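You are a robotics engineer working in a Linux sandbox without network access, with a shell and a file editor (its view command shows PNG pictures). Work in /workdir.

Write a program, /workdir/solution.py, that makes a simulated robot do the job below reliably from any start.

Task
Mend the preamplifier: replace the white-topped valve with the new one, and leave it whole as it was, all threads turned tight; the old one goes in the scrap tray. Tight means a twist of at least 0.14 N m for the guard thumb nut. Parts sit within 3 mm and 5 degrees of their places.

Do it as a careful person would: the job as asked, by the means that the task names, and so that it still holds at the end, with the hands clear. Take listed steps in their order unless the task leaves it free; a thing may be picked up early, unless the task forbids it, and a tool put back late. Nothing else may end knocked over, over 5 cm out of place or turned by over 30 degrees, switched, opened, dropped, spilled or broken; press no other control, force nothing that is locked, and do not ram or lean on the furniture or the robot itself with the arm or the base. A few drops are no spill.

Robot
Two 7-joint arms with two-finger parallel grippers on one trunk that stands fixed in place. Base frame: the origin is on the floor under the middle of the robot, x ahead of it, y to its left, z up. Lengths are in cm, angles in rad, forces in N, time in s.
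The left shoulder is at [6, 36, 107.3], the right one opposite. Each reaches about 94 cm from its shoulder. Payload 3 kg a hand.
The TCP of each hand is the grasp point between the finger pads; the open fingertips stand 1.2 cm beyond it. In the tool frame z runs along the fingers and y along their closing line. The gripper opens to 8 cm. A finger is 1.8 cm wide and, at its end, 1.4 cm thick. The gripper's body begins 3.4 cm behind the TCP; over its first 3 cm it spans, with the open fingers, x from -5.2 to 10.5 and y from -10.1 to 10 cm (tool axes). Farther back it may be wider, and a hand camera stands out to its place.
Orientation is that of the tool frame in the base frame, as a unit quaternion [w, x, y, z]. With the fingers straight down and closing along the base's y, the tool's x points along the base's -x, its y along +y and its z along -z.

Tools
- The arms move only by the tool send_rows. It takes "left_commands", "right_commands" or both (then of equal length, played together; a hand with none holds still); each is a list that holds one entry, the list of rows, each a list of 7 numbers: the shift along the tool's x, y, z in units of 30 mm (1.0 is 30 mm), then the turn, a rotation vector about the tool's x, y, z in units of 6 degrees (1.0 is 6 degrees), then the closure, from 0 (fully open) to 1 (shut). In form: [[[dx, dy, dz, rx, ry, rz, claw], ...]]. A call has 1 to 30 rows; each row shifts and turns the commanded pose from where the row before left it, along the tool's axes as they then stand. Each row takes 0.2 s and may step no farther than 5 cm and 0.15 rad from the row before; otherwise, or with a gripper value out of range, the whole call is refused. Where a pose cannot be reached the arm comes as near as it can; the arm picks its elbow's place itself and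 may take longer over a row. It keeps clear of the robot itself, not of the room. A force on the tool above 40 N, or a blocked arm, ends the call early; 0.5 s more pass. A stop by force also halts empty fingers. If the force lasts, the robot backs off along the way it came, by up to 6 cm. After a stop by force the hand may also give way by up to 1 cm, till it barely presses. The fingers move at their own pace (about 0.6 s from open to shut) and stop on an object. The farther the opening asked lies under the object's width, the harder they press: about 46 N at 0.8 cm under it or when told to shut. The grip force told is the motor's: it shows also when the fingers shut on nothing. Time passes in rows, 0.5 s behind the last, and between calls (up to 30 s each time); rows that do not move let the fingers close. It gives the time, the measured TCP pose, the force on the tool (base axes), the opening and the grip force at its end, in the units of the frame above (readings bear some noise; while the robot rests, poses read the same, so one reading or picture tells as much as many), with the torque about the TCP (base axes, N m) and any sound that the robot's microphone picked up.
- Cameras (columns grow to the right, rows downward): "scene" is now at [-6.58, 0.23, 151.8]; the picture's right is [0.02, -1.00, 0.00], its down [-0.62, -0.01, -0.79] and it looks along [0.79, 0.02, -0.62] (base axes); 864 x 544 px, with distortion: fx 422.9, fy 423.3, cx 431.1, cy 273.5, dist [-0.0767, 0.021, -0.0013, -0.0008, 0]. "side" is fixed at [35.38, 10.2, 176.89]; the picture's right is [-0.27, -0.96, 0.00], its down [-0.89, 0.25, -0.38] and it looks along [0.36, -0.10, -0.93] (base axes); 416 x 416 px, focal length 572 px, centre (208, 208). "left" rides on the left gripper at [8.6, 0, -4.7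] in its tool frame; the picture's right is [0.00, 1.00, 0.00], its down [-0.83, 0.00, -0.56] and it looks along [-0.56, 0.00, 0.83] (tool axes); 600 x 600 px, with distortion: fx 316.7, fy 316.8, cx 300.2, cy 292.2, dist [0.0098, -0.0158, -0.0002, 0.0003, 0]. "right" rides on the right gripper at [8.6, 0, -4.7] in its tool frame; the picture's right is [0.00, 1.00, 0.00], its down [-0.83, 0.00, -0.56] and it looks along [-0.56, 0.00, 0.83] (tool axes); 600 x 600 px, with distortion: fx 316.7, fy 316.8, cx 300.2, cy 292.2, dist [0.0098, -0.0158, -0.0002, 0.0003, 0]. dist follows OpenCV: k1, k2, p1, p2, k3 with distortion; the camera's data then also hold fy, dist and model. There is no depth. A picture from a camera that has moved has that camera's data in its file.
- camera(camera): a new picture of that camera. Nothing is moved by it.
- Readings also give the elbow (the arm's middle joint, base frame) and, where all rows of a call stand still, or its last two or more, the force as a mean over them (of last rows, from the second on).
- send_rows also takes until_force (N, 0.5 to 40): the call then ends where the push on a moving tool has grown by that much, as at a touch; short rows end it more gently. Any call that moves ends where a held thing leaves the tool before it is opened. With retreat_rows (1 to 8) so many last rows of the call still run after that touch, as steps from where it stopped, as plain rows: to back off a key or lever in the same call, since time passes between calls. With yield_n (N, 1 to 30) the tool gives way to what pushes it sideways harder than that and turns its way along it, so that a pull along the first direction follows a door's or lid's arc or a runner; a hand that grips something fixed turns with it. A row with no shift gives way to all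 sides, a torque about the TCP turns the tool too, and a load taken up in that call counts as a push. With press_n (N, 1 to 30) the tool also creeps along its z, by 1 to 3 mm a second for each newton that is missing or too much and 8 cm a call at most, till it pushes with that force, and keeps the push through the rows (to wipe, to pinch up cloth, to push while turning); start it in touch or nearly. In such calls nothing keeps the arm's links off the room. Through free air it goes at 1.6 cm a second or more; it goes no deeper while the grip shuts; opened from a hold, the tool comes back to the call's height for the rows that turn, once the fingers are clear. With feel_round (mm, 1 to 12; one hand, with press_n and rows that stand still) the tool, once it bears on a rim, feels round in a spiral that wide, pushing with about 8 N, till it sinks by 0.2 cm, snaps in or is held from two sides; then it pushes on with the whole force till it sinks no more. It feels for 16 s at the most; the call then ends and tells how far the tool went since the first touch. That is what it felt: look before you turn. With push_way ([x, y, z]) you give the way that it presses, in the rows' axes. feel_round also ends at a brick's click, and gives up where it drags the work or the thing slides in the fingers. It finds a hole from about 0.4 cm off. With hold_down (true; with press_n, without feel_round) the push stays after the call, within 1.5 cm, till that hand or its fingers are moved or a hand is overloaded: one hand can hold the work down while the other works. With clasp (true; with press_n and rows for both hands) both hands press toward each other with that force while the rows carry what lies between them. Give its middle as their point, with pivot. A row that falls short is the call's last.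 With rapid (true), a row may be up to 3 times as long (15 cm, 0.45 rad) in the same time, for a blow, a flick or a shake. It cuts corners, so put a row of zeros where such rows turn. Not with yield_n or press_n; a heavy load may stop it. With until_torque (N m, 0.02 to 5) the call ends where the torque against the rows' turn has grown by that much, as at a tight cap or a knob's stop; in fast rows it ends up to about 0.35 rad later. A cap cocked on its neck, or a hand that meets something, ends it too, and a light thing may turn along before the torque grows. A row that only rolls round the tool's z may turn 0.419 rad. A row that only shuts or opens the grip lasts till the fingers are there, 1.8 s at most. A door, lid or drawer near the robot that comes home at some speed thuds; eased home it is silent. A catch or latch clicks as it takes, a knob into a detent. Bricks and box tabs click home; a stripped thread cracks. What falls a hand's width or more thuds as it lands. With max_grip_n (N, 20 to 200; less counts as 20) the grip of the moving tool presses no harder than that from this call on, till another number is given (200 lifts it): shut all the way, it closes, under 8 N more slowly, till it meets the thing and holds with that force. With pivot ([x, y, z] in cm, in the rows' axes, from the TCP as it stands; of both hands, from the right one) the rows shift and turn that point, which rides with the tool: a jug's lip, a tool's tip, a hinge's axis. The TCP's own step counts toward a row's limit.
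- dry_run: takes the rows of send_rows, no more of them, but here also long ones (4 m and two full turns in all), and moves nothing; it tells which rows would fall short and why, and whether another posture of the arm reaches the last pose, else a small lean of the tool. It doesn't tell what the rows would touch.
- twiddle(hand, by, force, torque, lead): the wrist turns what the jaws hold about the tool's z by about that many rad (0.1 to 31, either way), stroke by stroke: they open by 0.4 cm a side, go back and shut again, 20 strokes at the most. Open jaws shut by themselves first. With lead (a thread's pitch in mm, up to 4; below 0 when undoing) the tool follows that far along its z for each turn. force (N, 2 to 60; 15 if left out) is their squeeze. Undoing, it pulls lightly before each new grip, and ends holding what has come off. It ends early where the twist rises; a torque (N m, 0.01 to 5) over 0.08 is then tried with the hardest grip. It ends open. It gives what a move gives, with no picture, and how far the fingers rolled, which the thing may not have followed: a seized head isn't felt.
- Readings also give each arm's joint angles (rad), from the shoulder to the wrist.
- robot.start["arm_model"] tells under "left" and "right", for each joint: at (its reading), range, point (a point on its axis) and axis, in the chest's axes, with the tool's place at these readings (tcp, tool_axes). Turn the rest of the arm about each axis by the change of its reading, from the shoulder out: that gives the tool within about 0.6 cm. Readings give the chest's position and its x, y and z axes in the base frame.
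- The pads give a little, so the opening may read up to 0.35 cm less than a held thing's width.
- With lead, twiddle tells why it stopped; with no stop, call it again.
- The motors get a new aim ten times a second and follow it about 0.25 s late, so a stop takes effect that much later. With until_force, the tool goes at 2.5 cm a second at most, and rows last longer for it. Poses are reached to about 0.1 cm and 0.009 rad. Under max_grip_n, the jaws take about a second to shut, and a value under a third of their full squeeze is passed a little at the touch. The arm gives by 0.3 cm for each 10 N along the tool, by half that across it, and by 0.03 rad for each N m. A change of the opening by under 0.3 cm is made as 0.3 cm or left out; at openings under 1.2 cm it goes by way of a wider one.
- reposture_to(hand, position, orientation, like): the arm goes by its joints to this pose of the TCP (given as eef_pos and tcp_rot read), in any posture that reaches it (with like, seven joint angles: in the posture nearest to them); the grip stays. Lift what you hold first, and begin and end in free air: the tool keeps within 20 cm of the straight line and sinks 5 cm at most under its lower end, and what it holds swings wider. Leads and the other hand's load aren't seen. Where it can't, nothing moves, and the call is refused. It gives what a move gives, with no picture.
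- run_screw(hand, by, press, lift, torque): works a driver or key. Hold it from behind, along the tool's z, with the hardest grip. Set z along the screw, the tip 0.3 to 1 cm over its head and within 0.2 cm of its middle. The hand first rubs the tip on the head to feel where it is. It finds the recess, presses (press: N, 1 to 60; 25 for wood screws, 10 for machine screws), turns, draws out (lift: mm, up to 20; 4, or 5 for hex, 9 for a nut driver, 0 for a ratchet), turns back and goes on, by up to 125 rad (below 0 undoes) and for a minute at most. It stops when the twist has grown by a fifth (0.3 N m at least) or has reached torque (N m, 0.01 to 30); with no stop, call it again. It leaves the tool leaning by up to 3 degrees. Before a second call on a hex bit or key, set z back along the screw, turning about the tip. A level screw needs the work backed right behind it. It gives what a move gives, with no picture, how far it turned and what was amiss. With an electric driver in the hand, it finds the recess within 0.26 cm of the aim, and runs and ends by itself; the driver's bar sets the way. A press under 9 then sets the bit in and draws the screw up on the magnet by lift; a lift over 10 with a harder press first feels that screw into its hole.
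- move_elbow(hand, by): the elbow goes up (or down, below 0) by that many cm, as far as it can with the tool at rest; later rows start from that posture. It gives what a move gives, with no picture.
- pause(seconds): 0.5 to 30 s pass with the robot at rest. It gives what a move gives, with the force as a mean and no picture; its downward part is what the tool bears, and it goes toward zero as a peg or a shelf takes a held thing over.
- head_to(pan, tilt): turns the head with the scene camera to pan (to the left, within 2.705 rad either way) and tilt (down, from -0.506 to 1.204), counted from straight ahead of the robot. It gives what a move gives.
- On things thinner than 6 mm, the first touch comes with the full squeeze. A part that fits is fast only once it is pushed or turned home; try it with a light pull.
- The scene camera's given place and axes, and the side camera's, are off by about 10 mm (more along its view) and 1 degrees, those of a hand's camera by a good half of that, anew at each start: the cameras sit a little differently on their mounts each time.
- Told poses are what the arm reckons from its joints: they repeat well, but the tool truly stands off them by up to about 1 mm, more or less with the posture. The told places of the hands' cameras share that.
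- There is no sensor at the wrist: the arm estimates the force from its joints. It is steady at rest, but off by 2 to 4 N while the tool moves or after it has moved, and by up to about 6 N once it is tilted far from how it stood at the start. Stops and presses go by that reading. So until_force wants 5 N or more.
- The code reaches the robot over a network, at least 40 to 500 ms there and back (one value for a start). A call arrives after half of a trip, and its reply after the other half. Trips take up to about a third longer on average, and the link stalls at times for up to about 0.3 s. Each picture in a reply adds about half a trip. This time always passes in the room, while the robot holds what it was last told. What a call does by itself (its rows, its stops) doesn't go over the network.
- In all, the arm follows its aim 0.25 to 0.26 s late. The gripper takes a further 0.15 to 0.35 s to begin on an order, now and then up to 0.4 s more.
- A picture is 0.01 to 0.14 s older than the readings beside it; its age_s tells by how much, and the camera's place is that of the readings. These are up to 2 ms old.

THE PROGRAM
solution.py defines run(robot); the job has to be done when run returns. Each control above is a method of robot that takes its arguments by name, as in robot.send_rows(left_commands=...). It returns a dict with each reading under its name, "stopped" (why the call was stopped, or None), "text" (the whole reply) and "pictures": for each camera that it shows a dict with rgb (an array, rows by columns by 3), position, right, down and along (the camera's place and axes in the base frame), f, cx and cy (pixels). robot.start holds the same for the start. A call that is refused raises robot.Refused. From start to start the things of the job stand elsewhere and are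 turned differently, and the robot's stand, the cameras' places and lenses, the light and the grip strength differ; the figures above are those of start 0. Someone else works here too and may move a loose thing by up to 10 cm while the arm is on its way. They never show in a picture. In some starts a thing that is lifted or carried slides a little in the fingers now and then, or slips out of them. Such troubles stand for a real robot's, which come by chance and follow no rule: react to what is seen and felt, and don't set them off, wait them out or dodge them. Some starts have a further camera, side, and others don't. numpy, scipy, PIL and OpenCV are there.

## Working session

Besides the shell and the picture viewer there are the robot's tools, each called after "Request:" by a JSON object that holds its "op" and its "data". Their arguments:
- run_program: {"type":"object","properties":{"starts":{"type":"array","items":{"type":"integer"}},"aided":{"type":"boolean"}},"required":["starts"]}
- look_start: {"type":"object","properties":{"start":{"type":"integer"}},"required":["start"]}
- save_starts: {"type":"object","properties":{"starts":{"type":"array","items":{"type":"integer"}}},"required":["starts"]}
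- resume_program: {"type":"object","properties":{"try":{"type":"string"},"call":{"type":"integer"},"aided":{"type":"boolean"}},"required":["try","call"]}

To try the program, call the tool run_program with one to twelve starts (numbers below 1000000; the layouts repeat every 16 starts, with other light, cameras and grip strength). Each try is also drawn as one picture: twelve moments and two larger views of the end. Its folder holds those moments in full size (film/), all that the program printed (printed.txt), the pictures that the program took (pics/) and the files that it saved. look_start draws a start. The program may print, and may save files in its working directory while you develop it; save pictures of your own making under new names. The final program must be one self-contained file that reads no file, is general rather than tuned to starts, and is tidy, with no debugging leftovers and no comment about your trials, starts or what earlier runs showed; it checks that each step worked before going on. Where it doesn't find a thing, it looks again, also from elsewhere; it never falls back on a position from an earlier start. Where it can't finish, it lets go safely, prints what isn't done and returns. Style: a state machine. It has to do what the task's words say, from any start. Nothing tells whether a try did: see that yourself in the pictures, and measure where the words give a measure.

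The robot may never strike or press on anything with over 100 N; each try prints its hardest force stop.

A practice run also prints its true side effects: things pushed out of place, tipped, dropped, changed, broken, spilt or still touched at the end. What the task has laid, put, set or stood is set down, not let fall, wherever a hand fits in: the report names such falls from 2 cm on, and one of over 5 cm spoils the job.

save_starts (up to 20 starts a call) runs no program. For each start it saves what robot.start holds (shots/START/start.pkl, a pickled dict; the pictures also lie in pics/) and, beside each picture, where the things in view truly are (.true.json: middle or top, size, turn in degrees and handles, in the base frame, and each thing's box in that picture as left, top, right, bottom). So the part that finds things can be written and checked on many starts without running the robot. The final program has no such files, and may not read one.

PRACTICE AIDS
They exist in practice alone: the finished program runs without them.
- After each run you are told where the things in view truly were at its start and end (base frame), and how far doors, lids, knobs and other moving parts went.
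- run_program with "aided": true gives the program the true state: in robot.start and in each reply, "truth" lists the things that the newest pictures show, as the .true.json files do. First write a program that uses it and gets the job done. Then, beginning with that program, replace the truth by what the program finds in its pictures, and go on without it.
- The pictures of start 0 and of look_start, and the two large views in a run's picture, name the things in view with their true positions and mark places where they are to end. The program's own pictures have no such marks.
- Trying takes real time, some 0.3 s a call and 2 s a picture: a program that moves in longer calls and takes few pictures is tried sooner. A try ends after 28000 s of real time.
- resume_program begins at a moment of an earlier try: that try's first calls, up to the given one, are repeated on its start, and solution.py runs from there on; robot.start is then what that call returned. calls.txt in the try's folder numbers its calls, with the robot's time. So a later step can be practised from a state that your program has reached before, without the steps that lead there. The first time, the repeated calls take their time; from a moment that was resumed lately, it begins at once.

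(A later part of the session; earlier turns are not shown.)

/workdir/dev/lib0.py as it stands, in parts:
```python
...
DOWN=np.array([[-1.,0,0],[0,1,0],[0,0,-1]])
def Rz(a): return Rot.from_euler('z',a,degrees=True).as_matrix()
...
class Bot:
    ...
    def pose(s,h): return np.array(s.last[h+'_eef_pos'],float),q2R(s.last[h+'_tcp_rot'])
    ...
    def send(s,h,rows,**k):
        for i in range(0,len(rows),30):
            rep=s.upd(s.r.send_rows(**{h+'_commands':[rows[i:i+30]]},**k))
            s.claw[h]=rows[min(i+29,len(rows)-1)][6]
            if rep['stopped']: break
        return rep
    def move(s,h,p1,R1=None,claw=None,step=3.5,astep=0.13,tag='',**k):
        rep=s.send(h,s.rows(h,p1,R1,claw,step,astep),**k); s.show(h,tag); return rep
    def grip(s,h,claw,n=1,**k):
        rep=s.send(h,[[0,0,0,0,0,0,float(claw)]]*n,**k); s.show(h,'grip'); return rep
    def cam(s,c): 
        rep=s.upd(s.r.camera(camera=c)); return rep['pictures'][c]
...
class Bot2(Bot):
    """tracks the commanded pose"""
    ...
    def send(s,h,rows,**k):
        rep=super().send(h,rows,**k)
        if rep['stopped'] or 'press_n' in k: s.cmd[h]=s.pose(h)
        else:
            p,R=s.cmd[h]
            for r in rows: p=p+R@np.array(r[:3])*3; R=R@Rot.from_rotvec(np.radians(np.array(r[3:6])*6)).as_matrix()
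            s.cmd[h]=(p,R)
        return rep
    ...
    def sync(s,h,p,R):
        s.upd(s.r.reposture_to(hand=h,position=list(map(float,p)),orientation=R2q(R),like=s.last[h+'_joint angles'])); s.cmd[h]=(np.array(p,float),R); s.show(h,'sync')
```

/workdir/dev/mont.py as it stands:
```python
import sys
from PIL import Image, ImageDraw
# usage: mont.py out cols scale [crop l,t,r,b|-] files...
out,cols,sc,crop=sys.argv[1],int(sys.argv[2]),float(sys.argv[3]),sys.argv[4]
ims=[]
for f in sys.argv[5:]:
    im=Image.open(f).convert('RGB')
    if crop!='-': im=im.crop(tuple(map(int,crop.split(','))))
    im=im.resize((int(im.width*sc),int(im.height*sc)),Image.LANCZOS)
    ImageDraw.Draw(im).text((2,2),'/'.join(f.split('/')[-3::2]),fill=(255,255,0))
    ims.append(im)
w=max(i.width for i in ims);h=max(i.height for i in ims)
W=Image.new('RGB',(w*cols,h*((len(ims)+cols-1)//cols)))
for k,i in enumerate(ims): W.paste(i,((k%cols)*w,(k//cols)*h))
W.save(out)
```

Request:
{"op": "resume_program", "data": {"try": "005_start5", "call": 43, "aided": true}}

```text
start 5: the program ran to its end; ended at 699 s after 29 calls; force stops 0; side effects: none; picture: runs/009_start5/film.png
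truly, at the start (base frame, cm): guard plate middle [71.1, 10.0, 93.9], turned -90.0 degrees; valve middle [71.8, 34.0, 81.5], turned 119.0 degrees; valve shield middle [71.1, 10.0, 88.8], turned -90.0 degrees; guard thumb nut middle [71.1, 15.6, 95.1], turned -90.0 degrees; guard thumb nut middle [71.1, 4.4, 95.1], turned -90.0 degrees; white-topped valve middle [71.1, 10.0, 88.7], turned -90.0 degrees; scrap tray top [71.9, -22.6, 80.4], turned -113.0 degrees; valve holder middle [72.1, 23.8, 81.0], turned -92.0 degrees; valve preamplifier middle [72.3, 10.0, 87.7], turned -90.0 degrees
truly, at the end (base frame, cm): guard plate middle [71.1, 10.0, 93.9], turned -91.0 degrees; valve middle [71.8, 34.0, 81.5], turned 119.0 degrees; valve shield middle [71.1, 10.0, 88.8], turned -91.0 degrees; guard thumb nut middle [66.5, -2.0, 80.7], turned -18.0 degrees; guard thumb nut middle [71.0, 4.4, 95.1], turned -51.0 degrees; white-topped valve middle [71.1, 10.0, 88.7], turned -91.0 degrees; scrap tray top [71.9, -22.6, 80.4], turned -113.0 degrees; valve preamplifier middle [72.2, 10.0, 87.7], turned -91.0 degrees; preamplifier leaflet middle [90.9, 8.4, 93.3], turned -93.0 degrees; valve holder middle [72.1, 23.8, 81.0], turned -92.0 degrees; scrap tray middle [71.9, -22.6, 81.2], turned -113.0 degrees; pencil middle [92.3, -18.4, 88.9], turned -29.0 degrees; marker pen middle [95.3, -18.3, 87.1], turned 17.0 degrees; pen middle [92.6, -21.5, 87.5], turned 29.0 degrees; top sideboard drawer middle [77.2, -8.0, 63.0], slid to 0.0 (shut 0.0, open 30.8); pen middle [97.5, -18.6, 87.5], turned -152.0 degrees
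truly, parts that move: top sideboard drawer slides from 0 (shut) to 308 (open) mm: 0 at the start, 0 to 0 on the way, 0 at the end
[0.09, 0.13, -0.15] gap=2.05 gf=16.8   
[] t=427.4 p=[71.25  4.41 97.59] rv=[-0.1  0.1 80.1] F=[-0.8, -1.8, 0.6] M=[0.15, -0.01, -0.01] gap=2.05 gf=16.2   
[] t=430.0 p=[71.19  4.36 96.87] rv=[ 0.  0. 80.] F=[-1.1, -0.3, 2.0] M=[-0.02, 0.06, 0.12] gap=2.05 gf=16.9  stopped in row 10 (left hand): the force on the tool changed by as muc 
    T guard thumb nut [66.5, -2.0, 80.7] -18.0 0
    T guard thumb nut [71.2, 4.4, 96.2] -14.0 0
[] t=430.9 p=[71.24  4.51 98.  ] rv=[ 0.  0. 80.] F=[-0.5, -2.0, 1.2] M=[0.14, 0.09, -0.15] gap=2.05 gf=16.5   
[sync] t=431.7 p=[71.08  4.41 98.97] rv=[ 0.  0. 80.] F=[0.5, -1.1, 0.3] M=[0.15, 0.16, -0.18] gap=2.05 gf=17.3   
[] t=432.5 p=[71.11  4.37 97.64] rv=[-0.1  0.  80. ] F=[0.3, -2.1, 1.1] M=[0.24, 0.07, -0.06] gap=2.05 gf=17.1   
[] t=435.7 p=[71.11  4.41 96.33] rv=[-0.1  0.1 80. ] F=[-0.1, -2.1, 1.6] M=[0.21, -0.01, -0.03] gap=2.05 gf=16.3  stopped in row 13 (left hand): the force on the tool changed by as muc 
    T guard thumb nut [66.5, -2.0, 80.7] -18.0 0
    T guard thumb nut [71.1, 4.4, 95.6] -14.0 0
[twiddle] t=500.0 p=[71.1   4.35 96.08] rv=[ -0.9  -0.3 129.6] F=[-0.5, -0.2, 0.6] M=[0.03, 0.06, 0.04] gap=3.24 gf=0.0   
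    ['fingers rolled: 21.118', 'strokes: 7']
    T guard thumb nut [66.5, -2.0, 80.7] -18.0 0
    T guard thumb nut [71.1, 4.4, 95.4] -145.0 0
[twiddle] t=561.7 p=[71.06  4.39 95.94] rv=[ -1.6   0.3 129.1] F=[1.0, -1.8, 1.4] M=[0.19, 0.12, -0.22] gap=3.29 gf=0.1   
    ['fingers rolled: 15.708', 'strokes: 6']
    T guard thumb nut [66.5, -2.0, 80.7] -18.0 0
    T guard thumb nut [71.1, 4.4, 95.2] 28.0 0
[twiddle] t=625.7 p=[71.02  4.41 96.04] rv=[ -0.2  -1.3 -24.4] F=[1.3, -2.4, 0.9] M=[0.18, 0.19, -0.03] gap=3.24 gf=0.0   
    ['fingers rolled: 8.36', 'strokes: 7']
    T guard thumb nut [66.5, -2.0, 80.7] -18.0 0
    T guard thumb nut [71.0, 4.4, 95.1] -38.0 0
[twiddle] t=682.5 p=[70.98  4.38 96.21] rv=[   2.    -0.7 -164.6] F=[1.7, -0.6, 0.5] M=[-0.06, 0.26, -0.09] gap=3.27 gf=0.0  the twist at the wrist rose to the torque asked for 
    ['fingers rolled: 11.816', 'strokes: 6', 'stopped: the twist at the wrist rose to the torque asked for']
    T guard thumb nut [66.5, -2.0, 80.7] -18.0 0
    T guard thumb nut [71.0, 4.4, 95.1] -47.0 0
[twiddle] t=698.7 p=[71.    4.39 96.26] rv=[ -1.7   0.2 163.4] F=[1.6, -1.1, 1.1] M=[0.09, 0.31, -0.13] gap=3.13 gf=0.0   
    ['fingers rolled: 0.995', 'strokes: 2']
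    T guard thumb nut [66.5, -2.0, 80.7] -18.0 0
    T guard thumb nut [71.0, 4.4, 95.1] -51.0 0
```

```bash
cd /workdir; grep -v -e '^    \[\]' -e '66.5, -2.0' $(ls -d runs/* | tail -1)/printed.txt | cut -c1-230 | head -22
```

```text
[sync] t=416.4 p=[71.17  4.44 99.  ] rv=[ 0.   0.1 80.2] F=[2.4, -1.6, 1.1] M=[0.15, 0.39, 0.0] gap=2.05 gf=16.5   
[] t=417.2 p=[71.37  4.44 97.65] rv=[-0.1  0.2 80.3] F=[1.4, -0.5, 0.7] M=[0.04, 0.17, -0.15] gap=2.05 gf=17.4   
[] t=419.8 p=[71.39  4.46 96.91] rv=[ 0.1  0.2 80.2] F=[2.0, -0.2, 1.3] M=[0.14, 0.26, 0.1] gap=2.05 gf=16.1  stopped in row 10 (left hand): the force on the tool changed by as muc 
    T guard thumb nut [71.4, 4.4, 96.2] -13.0 0
[] t=420.7 p=[71.42  4.44 97.98] rv=[-0.2 -0.2 79.7] F=[0.6, -1.0, 0.7] M=[0.02, 0.16, -0.17] gap=2.05 gf=16.9   
[sync] t=421.5 p=[71.1   4.41 99.01] rv=[ 0.   0.1 80.2] F=[1.4, -0.8, 0.3] M=[0.06, 0.25, -0.08] gap=2.05 gf=16.4   
[] t=422.3 p=[71.3   4.42 97.65] rv=[-0.1  0.  80.1] F=[0.6, 0.0, 0.8] M=[-0.03, 0.19, -0.11] gap=2.05 gf=17.2   
[] t=424.9 p=[71.29  4.42 96.89] rv=[ 0.  0. 80.] F=[0.6, 0.7, 1.5] M=[0.0, 0.11, 0.07] gap=2.05 gf=16.9  stopped in row 10 (left hand): the force on the tool changed by as muc 
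    T guard thumb nut [71.3, 4.4, 96.2] -14.0 0
[] t=425.8 p=[71.26  4.42 97.95] rv=[ 0.  0. 80.] F=[-0.2, -0.6, -0.8] M=[0.16, 0.12, -0.16] gap=2.05 gf=16.8   
[sync] t=426.6 p=[71.09  4.4  99.  ] rv=[ 0.  0. 80.] F=[0.4, -0.6, -0.3] M=[0.09, 0.13, -0.15] gap=2.05 gf=16.8   
[] t=427.4 p=[71.25  4.41 97.59] rv=[-0.1  0.1 80.1] F=[-0.8, -1.8, 0.6] M=[0.15, -0.01, -0.01] gap=2.05 gf=16.2   
[] t=430.0 p=[71.19  4.36 96.87] rv=[ 0.  0. 80.] F=[-1.1, -0.3, 2.0] M=[-0.02, 0.06, 0.12] gap=2.05 gf=16.9  stopped in row 10 (left hand): the force on the tool changed by as muc 
    T guard thumb nut [71.2, 4.4, 96.2] -14.0 0
[] t=430.9 p=[71.24  4.51 98.  ] rv=[ 0.  0. 80.] F=[-0.5, -2.0, 1.2] M=[0.14, 0.09, -0.15] gap=2.05 gf=16.5   
[sync] t=431.7 p=[71.08  4.41 98.97] rv=[ 0.  0. 80.] F=[0.5, -1.1, 0.3] M=[0.15, 0.16, -0.18] gap=2.05 gf=17.3   
[] t=432.5 p=[71.11  4.37 97.64] rv=[-0.1  0.  80. ] F=[0.3, -2.1, 1.1] M=[0.24, 0.07, -0.06] gap=2.05 gf=17.1   
[] t=435.7 p=[71.11  4.41 96.33] rv=[-0.1  0.1 80. ] F=[-0.1, -2.1, 1.6] M=[0.21, -0.01, -0.03] gap=2.05 gf=16.3  stopped in row 13 (left hand): the force on the tool changed by as muc 
    T guard thumb nut [71.1, 4.4, 95.6] -14.0 0
[twiddle] t=500.0 p=[71.1   4.35 96.08] rv=[ -0.9  -0.3 129.6] F=[-0.5, -0.2, 0.6] M=[0.03, 0.06, 0.04] gap=3.24 gf=0.0   
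    ['fingers rolled: 21.118', 'strokes: 7']
    T guard thumb nut [71.1, 4.4, 95.4] -145.0 0
```

```bash
cd /workdir; grep -n twiddle runs/009_start5/calls.txt | tail -5 | tr '\n' ';'; cat > solution.py <<'E'
exec(open('/workdir/dev/lib0.py').read())
def run(robot):
    b=Bot2(robot); h='left'; b.claw[h]=0.58; b.claw['right']=0
    def nut(): 
        b.cam(h); return [(t['centre'],t['yaw']) for t in b.last['truth'] if 'nut' in t['name'] and t['centre'][2]>90]+[(t['centre'],t['yaw']) for t in b.last['truth'] if 'valve pre' in t['name']]
    b.move(h,[71.1,4.4,95.75],Rz(60)@DOWN)
    b.grip(h,1,max_grip_n=200); print(nut())
    for i in range(22):
        b.send(h,[[0,0,0,0,0,2,1]]); L=b.last
        print(i,np.round(np.degrees(Rot.from_matrix(b.pose(h)[1]@DOWN.T).as_rotvec()),1),L[h+'_moment'],L[h+'_ft_force'],L[h+'_grip_force'],L[h+'_finger_gap'],nut(),[l for l in L['text'].split('\n') if 'heard' in l])
E
```

```text
63:63 500.0 s twiddle;65:65 561.7 s twiddle;67:67 625.7 s twiddle;69:69 682.5 s twiddle;71:71 698.7 s twiddle;
```

Request:
{"op": "resume_program", "data": {"try": "009_start5", "call": 66, "aided": true}}

```text
start 5: the program ran to its end; ended at 584 s after 47 calls; force stops 1, the hardest at 40 N; side effects: amp nut1 is still touched; picture: runs/010_start5/film.png
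truly, at the start (base frame, cm): guard plate middle [71.1, 10.0, 93.9], turned -90.0 degrees; valve middle [71.8, 34.0, 81.5], turned 119.0 degrees; valve shield middle [71.1, 10.0, 88.8], turned -90.0 degrees; guard thumb nut middle [71.1, 15.6, 95.1], turned -90.0 degrees; guard thumb nut middle [71.1, 4.4, 95.1], turned -90.0 degrees; white-topped valve middle [71.1, 10.0, 88.7], turned -90.0 degrees; scrap tray top [71.9, -22.6, 80.4], turned -113.0 degrees; valve holder middle [72.1, 23.8, 81.0], turned -92.0 degrees; valve preamplifier middle [72.3, 10.0, 87.7], turned -90.0 degrees
truly, at the end (base frame, cm): guard plate middle [71.1, 9.7, 93.9], turned -94.0 degrees; valve middle [71.8, 34.0, 81.5], turned 119.0 degrees; valve shield middle [71.1, 9.7, 88.8], turned -94.0 degrees; guard thumb nut middle [66.5, -2.0, 80.7], turned -18.0 degrees; guard thumb nut middle [70.6, 4.1, 95.2], turned 22.0 degrees; white-topped valve middle [71.1, 9.7, 88.7], turned -94.0 degrees; scrap tray top [71.9, -22.6, 80.4], turned -113.0 degrees; valve preamplifier middle [72.2, 9.6, 87.7], turned -94.0 degrees; preamplifier leaflet middle [90.9, 8.4, 93.3], turned -93.0 degrees; valve holder middle [72.1, 23.8, 81.0], turned -92.0 degrees; scrap tray middle [71.9, -22.6, 81.2], turned -113.0 degrees; pencil middle [92.3, -18.4, 88.9], turned -29.0 degrees; pen middle [92.6, -21.5, 87.5], turned 29.0 degrees; marker pen middle [95.3, -18.3, 87.1], turned 17.0 degrees; top sideboard drawer middle [77.2, -8.0, 63.0], slid to 0.0 (shut 0.0, open 30.8); pen middle [97.5, -18.6, 87.5], turned -152.0 degrees
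truly, parts that move: top sideboard drawer slides from 0 (shut) to 308 (open) mm: 0 at the start, 0 to 0 on the way, 0 at the end
.29, -0.02] [-0.1, -6.4, 1.6] 47.2 1.94 [([70.6, 4.1, 95.2], 22.0), ([72.2, 9.6, 87.7], -94.0)] []
3 [-0.5  0.  94.3] [0.19, 0.31, -0.01] [-0.2, -6.4, 1.7] 47.3 1.94 [([70.6, 4.1, 95.2], 22.0), ([72.2, 9.6, 87.7], -94.0)] []
4 [-0.5  0.  94.3] [0.16, 0.29, -0.02] [-0.2, -6.3, 1.7] 47.4 1.94 [([70.6, 4.1, 95.2], 22.0), ([72.2, 9.6, 87.7], -94.0)] []
5 [-0.5  0.  94.3] [0.21, 0.31, -0.03] [-0.2, -6.6, 1.6] 47.1 1.94 [([70.6, 4.1, 95.2], 22.0), ([72.2, 9.6, 87.7], -94.0)] []
6 [-0.5  0.  94.3] [0.23, 0.27, -0.01] [-0.3, -6.5, 1.7] 46.9 1.94 [([70.6, 4.1, 95.2], 22.0), ([72.2, 9.6, 87.7], -94.0)] []
7 [-0.6  0.  94.3] [0.21, 0.28, -0.03] [-0.4, -6.4, 1.7] 46.9 1.94 [([70.6, 4.1, 95.2], 22.0), ([72.2, 9.6, 87.7], -94.0)] []
8 [-0.6  0.  94.3] [0.22, 0.25, -0.01] [-0.4, -6.4, 1.7] 47.1 1.94 [([70.6, 4.1, 95.2], 22.0), ([72.2, 9.6, 87.7], -94.0)] []
9 [-0.6  0.  94.3] [0.2, 0.28, -0.03] [-0.4, -6.4, 1.7] 47.1 1.94 [([70.6, 4.1, 95.2], 22.0), ([72.2, 9.6, 87.7], -94.0)] []
10 [-0.5 -0.1 94.3] [0.23, 0.24, -0.02] [-0.2, -6.5, 1.7] 47.0 1.94 [([70.6, 4.1, 95.2], 22.0), ([72.2, 9.6, 87.7], -94.0)] []
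11 [-0.5 -0.1 94.3] [0.21, 0.27, -0.02] [-0.3, -6.3, 1.7] 46.9 1.94 [([70.6, 4.1, 95.2], 22.0), ([72.2, 9.6, 87.7], -94.0)] []
12 [-0.5 -0.1 94.3] [0.19, 0.3, -0.02] [-0.3, -6.3, 1.7] 47.0 1.94 [([70.6, 4.1, 95.2], 22.0), ([72.2, 9.6, 87.7], -94.0)] []
13 [-0.5 -0.1 94.3] [0.22, 0.25, -0.01] [-0.3, -6.3, 1.7] 47.4 1.94 [([70.6, 4.1, 95.2], 22.0), ([72.2, 9.6, 87.7], -94.0)] []
14 [-0.6  0.  94.3] [0.18, 0.25, -0.02] [-0.3, -6.3, 1.7] 47.3 1.94 [([70.6, 4.1, 95.2], 22.0), ([72.2, 9.6, 87.7], -94.0)] []
15 [-0.6  0.  94.3] [0.22, 0.24, -0.03] [-0.4, -6.4, 1.6] 47.3 1.94 [([70.6, 4.1, 95.2], 22.0), ([72.2, 9.6, 87.7], -94.0)] []
16 [-0.6  0.  94.3] [0.21, 0.26, -0.02] [-0.2, -6.3, 1.7] 46.7 1.94 [([70.6, 4.1, 95.2], 22.0), ([72.2, 9.6, 87.7], -94.0)] []
17 [-0.6  0.  94.3] [0.22, 0.2, -0.02] [-0.3, -6.3, 1.7] 47.1 1.94 [([70.6, 4.1, 95.2], 22.0), ([72.2, 9.6, 87.7], -94.0)] []
18 [-0.6  0.  94.3] [0.23, 0.25, -0.01] [-0.4, -6.6, 1.6] 47.0 1.94 [([70.6, 4.1, 95.2], 22.0), ([72.2, 9.6, 87.7], -94.0)] []
19 [-0.6  0.  94.3] [0.2, 0.25, -0.04] [-0.3, -6.2, 1.8] 46.1 1.94 [([70.6, 4.1, 95.2], 22.0), ([72.2, 9.6, 87.7], -94.0)] []
20 [-0.6  0.  94.3] [0.2, 0.26, -0.02] [-0.5, -6.4, 1.7] 46.9 1.94 [([70.6, 4.1, 95.2], 22.0), ([72.2, 9.6, 87.7], -94.0)] []
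21 [-0.6  0.  94.3] [0.19, 0.25, -0.04] [-0.3, -6.3, 1.6] 46.7 1.94 [([70.6, 4.1, 95.2], 22.0), ([72.2, 9.6, 87.7], -94.0)] []
```

```bash
cd /workdir; head -7 runs/010_start5/printed.txt | cut -c1-260; tail -48 runs/010_start5/calls.txt | head -10 | tr '\n' ';'; P=runs/010_start5; ls $P/film | tr '\n' ' ';  python3 dev/mont.py /tmp/a.png 3 1 - $(ls $P/pics/*left.png | tail -24 | sed -n '1p;2p;5p')
```

```text
[] t=563.4 p=[70.76  4.03 95.62] rv=[ -0.5   0.  104.5] F=[0.7, -1.9, -0.1] M=[0.19, 0.08, -0.1] gap=3.29 gf=0.0  stopped in row 5 (left hand): the force on the tool passed its limit a 
[grip] t=564.6 p=[70.95  4.14 95.67] rv=[ -0.5   0.  104.5] F=[7.0, -1.8, 0.4] M=[0.06, 0.2, -0.05] gap=1.94 gf=47.0   
[([70.9, 4.3, 95.2], 32.0), ([72.1, 9.9, 87.8], -91.0)]
0 [-0.8  0.1 94.3] [0.25, 0.26, -0.02] [0.4, -6.0, 2.1] 47.1 1.94 [([70.6, 4.1, 95.2], 22.0), ([72.2, 9.6, 87.7], -94.0)] []
1 [-0.5  0.  94.3] [0.25, 0.29, 0.0] [-0.1, -6.9, 1.8] 47.2 1.94 [([70.6, 4.1, 95.2], 22.0), ([72.2, 9.6, 87.7], -94.0)] []
2 [-0.5  0.  94.3] [0.19, 0.29, -0.02] [-0.1, -6.4, 1.6] 47.2 1.94 [([70.6, 4.1, 95.2], 22.0), ([72.2, 9.6, 87.7], -94.0)] []
3 [-0.5  0.  94.3] [0.19, 0.31, -0.01] [-0.2, -6.4, 1.7] 47.3 1.94 [([70.6, 4.1, 95.2], 22.0), ([72.2, 9.6, 87.7], -94.0)] []
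66 561.8 s camera;67 563.4 s send_rows;68 564.6 s send_rows;69 564.6 s camera;70 565.7 s send_rows;71 565.7 s camera;72 566.6 s send_rows;73 566.6 s camera;74 567.5 s send_rows;75 567.5 s camera;00_415s.png 01_415s.png 02_500s.png 03_500s.png 04_500s.png 05_500s.png 06_562s.png 07_562s.png 08_562s.png 09_562s.png 10_584s.png 11_584s.png 
```

View /workdir/runs/010_start5/film.png

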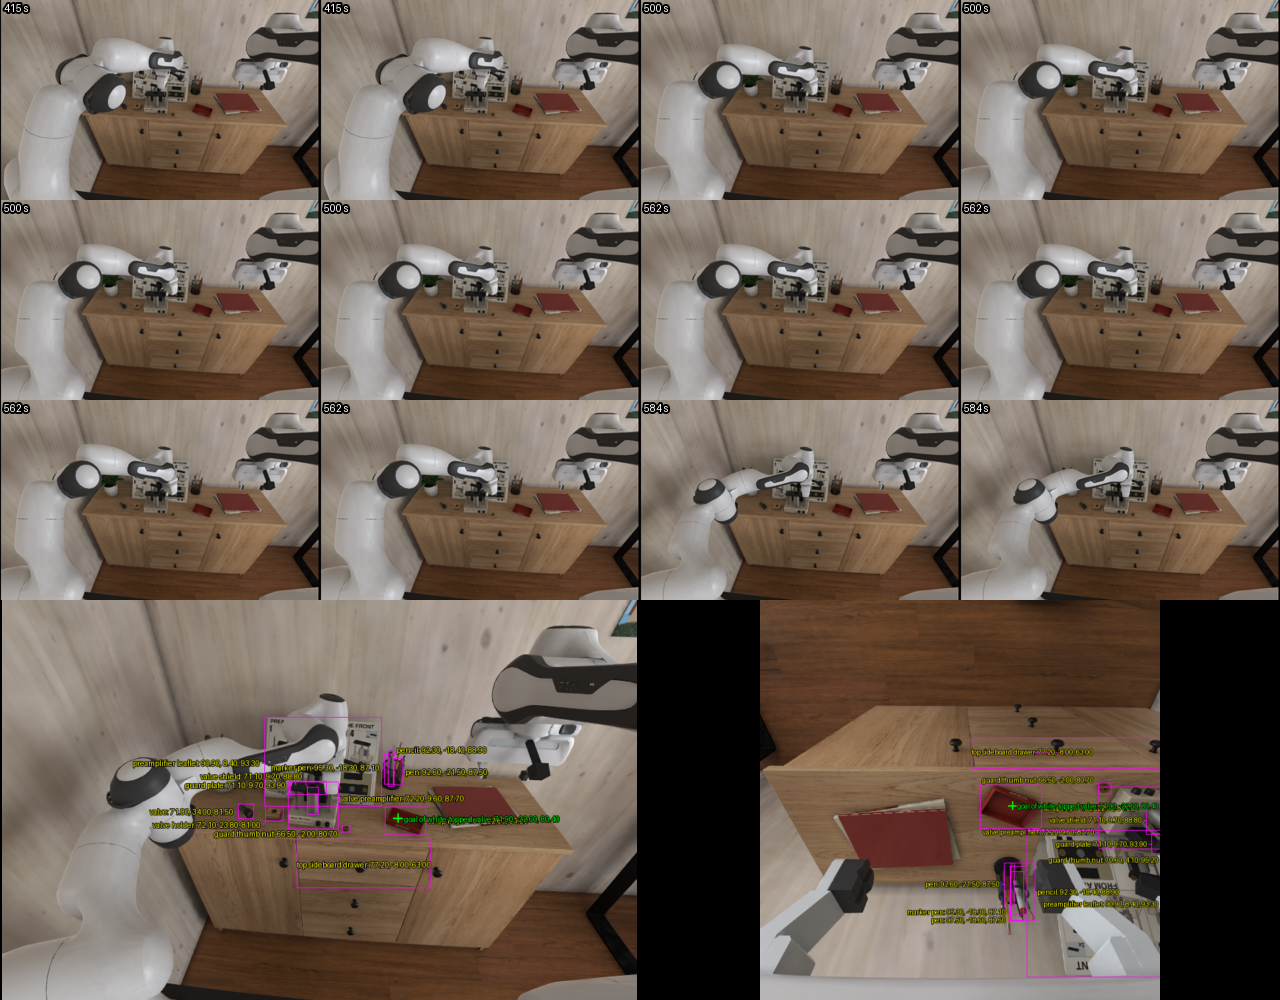

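```bash
cd /workdir
cat > solution.py <<'E'
exec(open('/workdir/dev/lib0.py').read())
def run(robot):
    b=Bot2(robot); h='left'; b.claw[h]=0.58; b.claw['right']=0
    def nut(): 
        b.cam(h); return [(t['centre'],t['yaw']) for t in b.last['truth'] if 'nut' in t['name'] and t['centre'][2]>90]+[t['yaw'] for t in b.last['truth'] if 'valve pre' in t['name']]
    b.move(h,[71.1,4.4,99],Rz(129)@DOWN,tag='q')
    b.move(h,[71.1,4.4,99],Rz(-120)@DOWN)
    b.sync(h,[71.1,4.4,99],Rz(30)@DOWN)
    b.move(h,[71.1,4.4,95.8],tag='q')
    b.grip(h,1,max_grip_n=200); print(nut())
    for i in range(24):
        b.send(h,[[0,0,0,0,0,2 if i<3 else 1,1]]); L=b.last
        print(i,np.round(np.degrees(Rot.from_matrix(b.pose(h)[1]@DOWN.T).as_rotvec()),1),L[h+'_moment'][2],L[h+'_ft_force'],nut(),[l for l in L['text'].split('\n') if 'heard' in l])
E
```

```text
(no output)
```

Request:
{"op": "resume_program", "data": {"try": "009_start5", "call": 66, "aided": true}}

```text
start 5: the program ran to its end; ended at 594 s after 54 calls; force stops 0; side effects: none; picture: runs/011_start5/film.png
truly, at the start (base frame, cm): guard plate middle [71.1, 10.0, 93.9], turned -90.0 degrees; valve middle [71.8, 34.0, 81.5], turned 119.0 degrees; valve shield middle [71.1, 10.0, 88.8], turned -90.0 degrees; guard thumb nut middle [71.1, 15.6, 95.1], turned -90.0 degrees; guard thumb nut middle [71.1, 4.4, 95.1], turned -90.0 degrees; white-topped valve middle [71.1, 10.0, 88.7], turned -90.0 degrees; scrap tray top [71.9, -22.6, 80.4], turned -113.0 degrees; valve holder middle [72.1, 23.8, 81.0], turned -92.0 degrees; valve preamplifier middle [72.3, 10.0, 87.7], turned -90.0 degrees
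truly, at the end (base frame, cm): guard plate middle [68.6, 10.1, 93.9], turned -108.0 degrees; valve middle [71.8, 34.0, 81.5], turned 119.0 degrees; valve shield middle [68.6, 10.1, 88.8], turned -109.0 degrees; guard thumb nut middle [66.5, -2.0, 80.7], turned -18.0 degrees; guard thumb nut middle [66.8, 4.8, 95.2], turned 44.0 degrees; white-topped valve middle [68.6, 10.1, 88.7], turned -109.0 degrees; scrap tray top [71.9, -22.6, 80.4], turned -113.0 degrees; valve preamplifier middle [69.7, 9.7, 87.7], turned -109.0 degrees; preamplifier leaflet middle [90.9, 8.4, 93.3], turned -93.0 degrees; valve holder middle [72.1, 23.8, 81.0], turned -92.0 degrees; scrap tray middle [71.9, -22.6, 81.2], turned -113.0 degrees; pencil middle [92.3, -18.4, 88.9], turned -29.0 degrees; marker pen middle [95.3, -18.3, 87.1], turned 17.0 degrees; pen middle [92.6, -21.5, 87.5], turned 29.0 degrees; top sideboard drawer middle [77.2, -8.0, 63.0], slid to 0.0 (shut 0.0, open 30.8); pen middle [97.5, -18.6, 87.5], turned -152.0 degrees
truly, parts that move: top sideboard drawer slides from 0 (shut) to 308 (open) mm: 0 at the start, 0 to 0 on the way, 0 at the end
0.25, -0.17] gap=3.29 gf=0.0   
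[sync] t=570.1 p=[71.08  4.41 99.  ] rv=[ 0.   0.  30.1] F=[2.0, -1.3, 1.4] M=[0.22, 0.16, -0.06] gap=3.29 gf=0.0   
[q] t=570.9 p=[71.15  4.47 95.87] rv=[-0.1  0.  30. ] F=[0.6, -1.5, 3.0] M=[0.02, 0.11, -0.18] gap=3.29 gf=0.1 q=[0.997, 0.813, -0.777, 1.379, 0.585, 1.182, 0.682]  
[grip] t=572.2 p=[71.14  4.44 95.83] rv=[-0.1  0.1 30. ] F=[0.4, -1.4, 1.8] M=[-0.03, 0.09, -0.15] gap=0.0 gf=36.5   
[([66.8, 4.8, 95.2], 44.0), -109.0]
0 [ 0.   0.1 17.8] -0.2 [0.2, -1.2, 0.7] [([66.8, 4.8, 95.2], 44.0), -109.0] []
1 [0.  0.1 5.8] -0.14 [0.4, -1.7, 1.4] [([66.8, 4.8, 95.2], 44.0), -109.0] []
2 [ 0.1  0.1 -6.4] -0.06 [-0.8, -1.5, 2.1] [([66.8, 4.8, 95.2], 44.0), -109.0] []
3 [  0.    0.1 -12.2] -0.11 [0.1, -1.3, 2.5] [([66.8, 4.8, 95.2], 44.0), -109.0] []
4 [  0.1   0.1 -18.1] -0.16 [0.9, 0.2, 1.0] [([66.8, 4.8, 95.2], 44.0), -109.0] []
5 [  0.1   0.1 -23.9] -0.15 [0.4, -0.1, 0.3] [([66.8, 4.8, 95.2], 44.0), -109.0] []
6 [  0.1   0.1 -30.3] -0.12 [1.5, -1.0, 0.3] [([66.8, 4.8, 95.2], 44.0), -109.0] []
7 [  0.1   0.1 -35.9] -0.09 [1.4, -1.1, -0.6] [([66.8, 4.8, 95.2], 44.0), -109.0] []
8 [  0.2   0.1 -41.9] -0.11 [1.7, -3.1, 0.1] [([66.8, 4.8, 95.2], 44.0), -109.0] []
9 [  0.2   0.1 -48.2] -0.1 [-0.2, -2.5, 0.9] [([66.8, 4.8, 95.2], 44.0), -109.0] []
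10 [ -0.1   0.  -54.3] -0.07 [1.6, -0.1, 1.1] [([66.8, 4.8, 95.2], 44.0), -109.0] []
11 [  0.    0.  -60.2] -0.03 [2.0, -0.9, 2.9] [([66.8, 4.8, 95.2], 44.0), -109.0] []
12 [  0.   0. -66.] -0.17 [0.3, -0.5, 1.6] [([66.8, 4.8, 95.2], 44.0), -109.0] []
13 [  0.    0.  -71.8] -0.06 [1.6, -1.3, 0.5] [([66.8, 4.8, 95.2], 44.0), -109.0] []
14 [  0.    0.  -78.3] -0.15 [0.1, -1.6, 0.1] [([66.8, 4.8, 95.2], 44.0), -109.0] []
15 [  0.1   0.1 -84.1] -0.14 [-1.1, -2.2, 0.4] [([66.8, 4.8, 95.2], 44.0), -109.0] []
16 [ -0.  -0. -90.] -0.19 [1.5, -1.3, 0.4] [([66.8, 4.8, 95.2], 44.0), -109.0] []
17 [  0.1   0.1 -95.9] -0.12 [0.9, -1.5, 1.9] [([66.8, 4.8, 95.2], 44.0), -109.0] []
18 [   0.1    0.1 -102. ] -0.11 [0.9, -1.2, 1.3] [([66.8, 4.8, 95.2], 44.0), -109.0] []
19 [   0.1    0.1 -108. ] -0.13 [0.0, -0.9, 1.4] [([66.8, 4.8, 95.2], 44.0), -109.0] []
20 [   0.1   -0.  -113.9] -0.16 [0.7, -1.5, 1.9] [([66.8, 4.8, 95.2], 44.0), -109.0] []
21 [   0.1   -0.  -119.9] -0.12 [0.1, -1.2, 1.7] [([66.8, 4.8, 95.2], 44.0), -109.0] []
22 [   0.1    0.3 -126.3] -0.04 [0.9, -2.2, 0.1] [([66.8, 4.8, 95.2], 44.0), -109.0] []
23 [   0.1    0.3 -132.1] -0.06 [1.1, -2.1, 0.1] [([66.8, 4.8, 95.2], 44.0), -109.0] []
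```

```bash
cd /workdir; head -4 runs/011_start5/printed.txt | cut -c1-260; tail -56 runs/011_start5/calls.txt | head -8 | tr '\n' ';'; cat > solution.py <<'E'
def run(robot):
    print(robot.start['text'])
    for rows in ([[0,0,0,0,0,0,.58]],[[0,0,-1,0,0,0,.58]],[[0,0,0,0,0,-1,.58]],[[0,0,0,0,0,1,.58]],[[0,0,0,0,0,-3,.58]]):
        print(rows,robot.dry_run(left_commands=[rows])['text'])
    for i in range(3):
        r=robot.send_rows(left_commands=[[[0,0,0,0,0,-3,.58]]]); print({k:v for k,v in r.items() if k.startswith('left')})
E
```

```text
[q] t=562.8 p=[71.13  4.36 98.99] rv=[  0.3  -0.1 129.1] F=[1.4, -0.7, 0.2] M=[0.09, 0.32, -0.24] gap=3.29 gf=0.1 q=[-0.038, 0.75, 0.7, 1.347, -0.487, 1.222, -3.335]  
[] t=566.4 p=[71.09  4.38 98.99] rv=[   0.4    0.4 -119.5] F=[0.3, -0.1, 0.1] M=[-0.02, 0.25, -0.17] gap=3.29 gf=0.0   
[sync] t=570.1 p=[71.08  4.41 99.  ] rv=[ 0.   0.  30.1] F=[2.0, -1.3, 1.4] M=[0.22, 0.16, -0.06] gap=3.29 gf=0.0   
[q] t=570.9 p=[71.15  4.47 95.87] rv=[-0.1  0.  30. ] F=[0.6, -1.5, 3.0] M=[0.02, 0.11, -0.18] gap=3.29 gf=0.1 q=[0.997, 0.813, -0.777, 1.379, 0.585, 1.182, 0.682]  
65 561.7 s twiddle;66 561.8 s camera;67 562.8 s send_rows;68 566.4 s send_rows;69 570.1 s reposture_to;70 570.9 s send_rows;71 572.2 s send_rows;72 572.3 s camera;
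```

Request:
{"op": "resume_program", "data": {"try": "009_start5", "call": 65}}

```text
start 5: the program ran to its end; ended at 565 s after 8 calls; force stops 0; side effects: none; picture: runs/012_start5/film.png
truly, at the start (base frame, cm): guard plate middle [71.1, 10.0, 93.9], turned -90.0 degrees; valve middle [71.8, 34.0, 81.5], turned 119.0 degrees; valve shield middle [71.1, 10.0, 88.8], turned -90.0 degrees; guard thumb nut middle [71.1, 15.6, 95.1], turned -90.0 degrees; guard thumb nut middle [71.1, 4.4, 95.1], turned -90.0 degrees; white-topped valve middle [71.1, 10.0, 88.7], turned -90.0 degrees; scrap tray top [71.9, -22.6, 80.4], turned -113.0 degrees; valve holder middle [72.1, 23.8, 81.0], turned -92.0 degrees; valve preamplifier middle [72.3, 10.0, 87.7], turned -90.0 degrees
truly, at the end (base frame, cm): guard plate middle [71.1, 10.0, 93.9], turned -90.0 degrees; valve middle [71.8, 34.0, 81.5], turned 119.0 degrees; valve shield middle [71.1, 10.0, 88.8], turned -90.0 degrees; guard thumb nut middle [66.5, -2.0, 80.7], turned -18.0 degrees; guard thumb nut middle [71.1, 4.4, 95.2], turned 28.0 degrees; white-topped valve middle [71.1, 10.0, 88.7], turned -90.0 degrees; scrap tray top [71.9, -22.6, 80.4], turned -113.0 degrees; valve preamplifier middle [72.2, 10.0, 87.7], turned -90.0 degrees; preamplifier leaflet middle [90.9, 8.4, 93.3], turned -93.0 degrees; valve holder middle [72.1, 23.8, 81.0], turned -92.0 degrees; scrap tray middle [71.9, -22.6, 81.2], turned -113.0 degrees; pencil middle [92.3, -18.4, 88.9], turned -29.0 degrees; marker pen middle [95.3, -18.3, 87.1], turned 17.0 degrees; pen middle [92.6, -21.5, 87.5], turned 29.0 degrees; top sideboard drawer middle [77.2, -8.0, 63.0], slid to 0.0 (shut 0.0, open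 30.8); pen middle [97.5, -18.6, 87.5], turned -152.0 degrees
truly, parts that move: top sideboard drawer slides from 0 (shut) to 308 (open) mm: 0 at the start, 0 to 0 on the way, 0 at the end
time_s: 561.7
left_eef_pos: [71.07, 4.38, 95.95]
left_tcp_rot: [0.002, 0.903, -0.43, 0.011]
left_ft_force: [1.0, -1.8, 1.4]
left_mean force: [1.05, -1.75, 1.45]
left_moment: [0.19, 0.12, -0.22]
left_finger_gap: 3.29
left_grip_force: 0.1
left_joint angles: [-0.052, 0.763, 0.691, 1.414, -0.508, 1.122, -3.32]
left_elbow: [32.7, 32.1, 125.7]
right_eef_pos: [49.99, -34.98, 115.97]
right_tcp_rot: [0.0, 0.001, 1.0, 0.0]
right_ft_force: [0.3, -0.1, 0.9]
right_mean force: [0.36, -0.06, 0.99]
right_moment: [-0.01, -0.04, -0.05]
right_finger_gap: 7.99
right_grip_force: 0.1
right_joint angles: [0.14, -0.379, -0.101, 2.238, -0.038, 1.283, 0.058]
right_elbow: [2.09, -37.42, 139.69]
chest position: [0.02, 0.0, 107.31]
chest axes: [[1.0, 0.0, 0.0], [0.0, 1.0, 0.0], [0.0, 0.0, 1.0]]
head pan, tilt: [0.066, 0.689]
fingers rolled: 15.708
strokes: 6
[[0, 0, 0, 0, 0, 0, 0.58]] every row is in reach
[[0, 0, -1, 0, 0, 0, 0.58]] every row is in reach
[[0, 0, 0, 0, 0, -1, 0.58]] every row is in reach
[[0, 0, 0, 0, 0, 1, 0.58]] every row is in reach
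[[0, 0, 0, 0, 0, -3, 0.58]] every row is in reach
{'left_eef_pos': [71.08, 4.33, 95.94], 'left_tcp_rot': [0.001, 0.96, -0.279, 0.01], 'left_ft_force': [1.4, -1.3, -0.7], 'left_moment': [0.05, 0.26, -0.09], 'left_finger_gap': 3.29, 'left_grip_force': 0.1, 'left_joint angles': [-0.014, 0.745, 0.637, 1.414, -0.468, 1.114, -3.012], 'left_elbow': [32.39, 31.49, 126.0], "left joints allow a turn about the tool's z of": [0.698, -5.411]}
{'left_eef_pos': [71.11, 4.4, 95.9], 'left_tcp_rot': [0.004, 0.992, -0.123, 0.012], 'left_ft_force': [0.6, -1.0, 0.9], 'left_moment': [0.09, 0.12, -0.19], 'left_finger_gap': 3.29, 'left_grip_force': 0.1, 'left_joint angles': [0.017, 0.726, 0.585, 1.421, -0.426, 1.096, -2.716], 'left_elbow': [32.02, 31.0, 126.32], "left joints allow a turn about the tool's z of": [1.047, -5.236]}
{'left_eef_pos': [71.02, 4.37, 95.91], 'left_tcp_rot': [0.008, 0.999, 0.031, 0.009], 'left_ft_force': [1.3, -0.9, 0.6], 'left_moment': [0.02, 0.23, -0.17], 'left_finger_gap': 3.29, 'left_grip_force': 0.2, 'left_joint angles': [0.049, 0.709, 0.538, 1.428, -0.38, 1.086, -2.428], 'left_elbow': [31.69, 30.49, 126.71], "left joints allow a turn about the tool's z of": [1.396, -4.887]}
```

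```bash
cd /workdir; grep -v ^right runs/012_start5/printed.txt | cut -c1-260 | head -22
```

```text
time_s: 561.7
left_eef_pos: [71.07, 4.38, 95.95]
left_tcp_rot: [0.002, 0.903, -0.43, 0.011]
left_ft_force: [1.0, -1.8, 1.4]
left_mean force: [1.05, -1.75, 1.45]
left_moment: [0.19, 0.12, -0.22]
left_finger_gap: 3.29
left_grip_force: 0.1
left_joint angles: [-0.052, 0.763, 0.691, 1.414, -0.508, 1.122, -3.32]
left_elbow: [32.7, 32.1, 125.7]
chest position: [0.02, 0.0, 107.31]
chest axes: [[1.0, 0.0, 0.0], [0.0, 1.0, 0.0], [0.0, 0.0, 1.0]]
head pan, tilt: [0.066, 0.689]
fingers rolled: 15.708
strokes: 6
[[0, 0, 0, 0, 0, 0, 0.58]] every row is in reach
[[0, 0, -1, 0, 0, 0, 0.58]] every row is in reach
[[0, 0, 0, 0, 0, -1, 0.58]] every row is in reach
[[0, 0, 0, 0, 0, 1, 0.58]] every row is in reach
[[0, 0, 0, 0, 0, -3, 0.58]] every row is in reach
{'left_eef_pos': [71.08, 4.33, 95.94], 'left_tcp_rot': [0.001, 0.96, -0.279, 0.01], 'left_ft_force': [1.4, -1.3, -0.7], 'left_moment': [0.05, 0.26, -0.09], 'left_finger_gap': 3.29, 'left_grip_force': 0.1, 'left_joint angles': [-0.014, 0.745, 0.637, 1.414, -0.4
{'left_eef_pos': [71.11, 4.4, 95.9], 'left_tcp_rot': [0.004, 0.992, -0.123, 0.012], 'left_ft_force': [0.6, -1.0, 0.9], 'left_moment': [0.09, 0.12, -0.19], 'left_finger_gap': 3.29, 'left_grip_force': 0.1, 'left_joint angles': [0.017, 0.726, 0.585, 1.421, -0.426
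```

```bash
cd /workdir
cat > solution.py <<'E'
exec(open('/workdir/dev/lib0.py').read())
def run(robot):
    b=Bot2(robot); h='left'; b.claw[h]=0.58; b.claw['right']=0
    def nut(): 
        b.cam(h); return [(t['centre'],t['yaw']) for t in b.last['truth'] if 'nut' in t['name'] and t['centre'][2]>90]+[t['yaw'] for t in b.last['truth'] if 'valve pre' in t['name']]
    b.move(h,[71.1,4.4,96],Rz(-90)@DOWN,astep=.14)
    b.move(h,[71.1,4.4,95.8],Rz(40)@DOWN,tag='q')
    b.grip(h,1,max_grip_n=200); print(nut())
    for i in range(26):
        b.send(h,[[0,0,0,0,0,2 if i<3 else 1,1]]); L=b.last
        print(i,np.round(np.degrees(Rot.from_matrix(b.pose(h)[1]@DOWN.T).as_rotvec()),1),L[h+'_moment'][2],L[h+'_ft_force'],nut(),[l for l in L['text'].split('\n') if 'heard' in l])
E
```

```text
(no output)
```

Request:
{"op": "resume_program", "data": {"try": "012_start5", "call": 73, "aided": true}}

```text
start 5: the program ran to its end; ended at 596 s after 56 calls; force stops 0; side effects: amp nut1 is still touched; picture: runs/013_start5/film.png
truly, at the start (base frame, cm): guard plate middle [71.1, 10.0, 93.9], turned -90.0 degrees; valve middle [71.8, 34.0, 81.5], turned 119.0 degrees; valve shield middle [71.1, 10.0, 88.8], turned -90.0 degrees; guard thumb nut middle [71.1, 15.6, 95.1], turned -90.0 degrees; guard thumb nut middle [71.1, 4.4, 95.1], turned -90.0 degrees; white-topped valve middle [71.1, 10.0, 88.7], turned -90.0 degrees; scrap tray top [71.9, -22.6, 80.4], turned -113.0 degrees; valve holder middle [72.1, 23.8, 81.0], turned -92.0 degrees; valve preamplifier middle [72.3, 10.0, 87.7], turned -90.0 degrees
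truly, at the end (base frame, cm): guard plate middle [71.1, 10.0, 93.9], turned -90.0 degrees; valve middle [71.8, 34.0, 81.5], turned 119.0 degrees; valve shield middle [71.1, 10.0, 88.8], turned -90.0 degrees; guard thumb nut middle [66.5, -2.0, 80.7], turned -18.0 degrees; guard thumb nut middle [71.1, 4.4, 95.1], turned -61.0 degrees; white-topped valve middle [71.1, 10.0, 88.7], turned -90.0 degrees; scrap tray top [71.9, -22.6, 80.4], turned -113.0 degrees; valve preamplifier middle [72.2, 10.0, 87.7], turned -90.0 degrees; preamplifier leaflet middle [90.9, 8.4, 93.3], turned -93.0 degrees; valve holder middle [72.1, 23.8, 81.0], turned -92.0 degrees; scrap tray middle [71.9, -22.6, 81.2], turned -113.0 degrees; pencil middle [92.3, -18.4, 88.9], turned -29.0 degrees; marker pen middle [95.3, -18.3, 87.1], turned 17.0 degrees; pen middle [92.6, -21.5, 87.5], turned 29.0 degrees; top sideboard drawer middle [77.2, -8.0, 63.0], slid to 0.0 (shut 0.0, open 30.8); pen middle [97.5, -18.6, 87.5], turned -152.0 degrees
truly, parts that move: top sideboard drawer slides from 0 (shut) to 308 (open) mm: 0 at the start, 0 to 0 on the way, 0 at the end
71.12  4.41 95.83] rv=[ 0.5  0.  39.9] F=[0.5, -1.5, -0.2] M=[0.2, 0.09, -0.05] gap=3.29 gf=0.1 q=[0.522, 0.661, -0.091, 1.396, 0.058, 1.091, 1.119]  
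[grip] t=572.7 p=[71.13  4.4  95.87] rv=[ 0.4  0.  39.9] F=[-0.1, -0.6, -0.4] M=[0.25, 0.21, -0.06] gap=2.0 gf=47.4   
[([71.1, 4.4, 95.2], 28.0), -90.0]
0 [ 0.3  0.  27.7] -0.15 [-0.4, -2.6, 0.3] [([71.1, 4.4, 95.2], 16.0), -90.0] []
1 [ 0.3  0.  15.6] -0.14 [1.4, -1.5, 0.6] [([71.1, 4.4, 95.1], 4.0), -90.0] []
2 [ 0.5 -0.1  3.8] -0.16 [0.4, 0.0, 1.0] [([71.1, 4.4, 95.1], -8.0), -90.0] []
3 [ 0.7 -0.1 -2.5] -0.2 [0.2, -1.5, 0.8] [([71.1, 4.4, 95.1], -14.0), -90.0] []
4 [ 0.3  0.1 -8.3] -0.12 [0.8, -1.5, 0.9] [([71.1, 4.4, 95.1], -17.0), -90.0] []
5 [  0.    0.  -14.1] -0.09 [2.0, -3.8, 2.3] [([71.1, 4.4, 95.1], -18.0), -90.0] []
6 [  0.2   0.  -20.1] -0.18 [2.2, -4.1, 0.9] [([71.1, 4.4, 95.1], -22.0), -90.0] []
7 [  0.1  -0.1 -25.9] -0.14 [0.7, -3.8, 3.3] [([71.1, 4.4, 95.1], -27.0), -90.0] []
8 [  0.1  -0.1 -32. ] 0.07 [-1.2, -5.4, 3.2] [([71.1, 4.4, 95.1], -32.0), -90.0] []
9 [  0.1   0.1 -37.8] 0.03 [-3.7, -4.5, 3.9] [([71.1, 4.4, 95.1], -37.0), -90.0] []
10 [  0.    0.  -43.9] 0.08 [-1.2, -4.2, 3.5] [([71.1, 4.4, 95.1], -42.0), -90.0] []
11 [  0.2   0.1 -49.8] 0.06 [-1.1, -3.9, 2.8] [([71.1, 4.4, 95.1], -48.0), -90.0] []
12 [  0.    0.1 -55.5] 0.14 [-1.7, -3.6, 4.1] [([71.1, 4.4, 95.1], -53.0), -90.0] []
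13 [  0.4   0.4 -61.5] 0.31 [-0.7, -4.9, 2.5] [([71.1, 4.4, 95.1], -57.0), -90.0] []
14 [  0.2   0.2 -67.8] 0.22 [-3.1, -3.6, 3.3] [([71.1, 4.4, 95.1], -59.0), -90.0] []
15 [  0.1   0.1 -74. ] 0.06 [-3.3, -2.5, 2.7] [([71.1, 4.4, 95.1], -59.0), -90.0] []
16 [  0.    0.2 -80. ] 0.04 [-4.3, -1.7, 1.6] [([71.1, 4.4, 95.1], -59.0), -90.0] []
17 [  0.1   0.3 -86.2] -0.01 [-1.9, -3.3, 2.1] [([71.1, 4.4, 95.1], -59.0), -90.0] []
18 [  0.1   0.1 -92.3] -0.13 [-3.6, -1.4, 3.1] [([71.1, 4.4, 95.1], -59.0), -90.0] []
19 [  0.1   0.1 -97.9] 0.13 [-4.6, 0.0, 3.0] [([71.1, 4.4, 95.1], -60.0), -90.0] []
20 [   0.1    0.1 -103.6] 0.1 [-2.3, -2.8, 1.3] [([71.1, 4.4, 95.1], -60.0), -90.0] []
21 [   0.1    0.1 -109.8] 0.2 [1.5, -1.5, 2.7] [([71.1, 4.4, 95.1], -60.0), -90.0] []
22 [   0.1   -0.  -115.9] -0.11 [0.1, -1.0, 2.7] [([71.1, 4.4, 95.1], -60.0), -90.0] []
23 [   0.3    0.1 -122.1] -0.14 [1.3, -3.5, 3.4] [([71.1, 4.4, 95.1], -60.0), -90.0] []
24 [   0.3    0.1 -128.2] -0.1 [-0.1, -1.5, 4.8] [([71.1, 4.4, 95.1], -60.0), -90.0] []
25 [   0.1   -0.  -133.7] 0.21 [0.1, -2.0, 4.3] [([71.1, 4.4, 95.1], -61.0), -90.0] []
```

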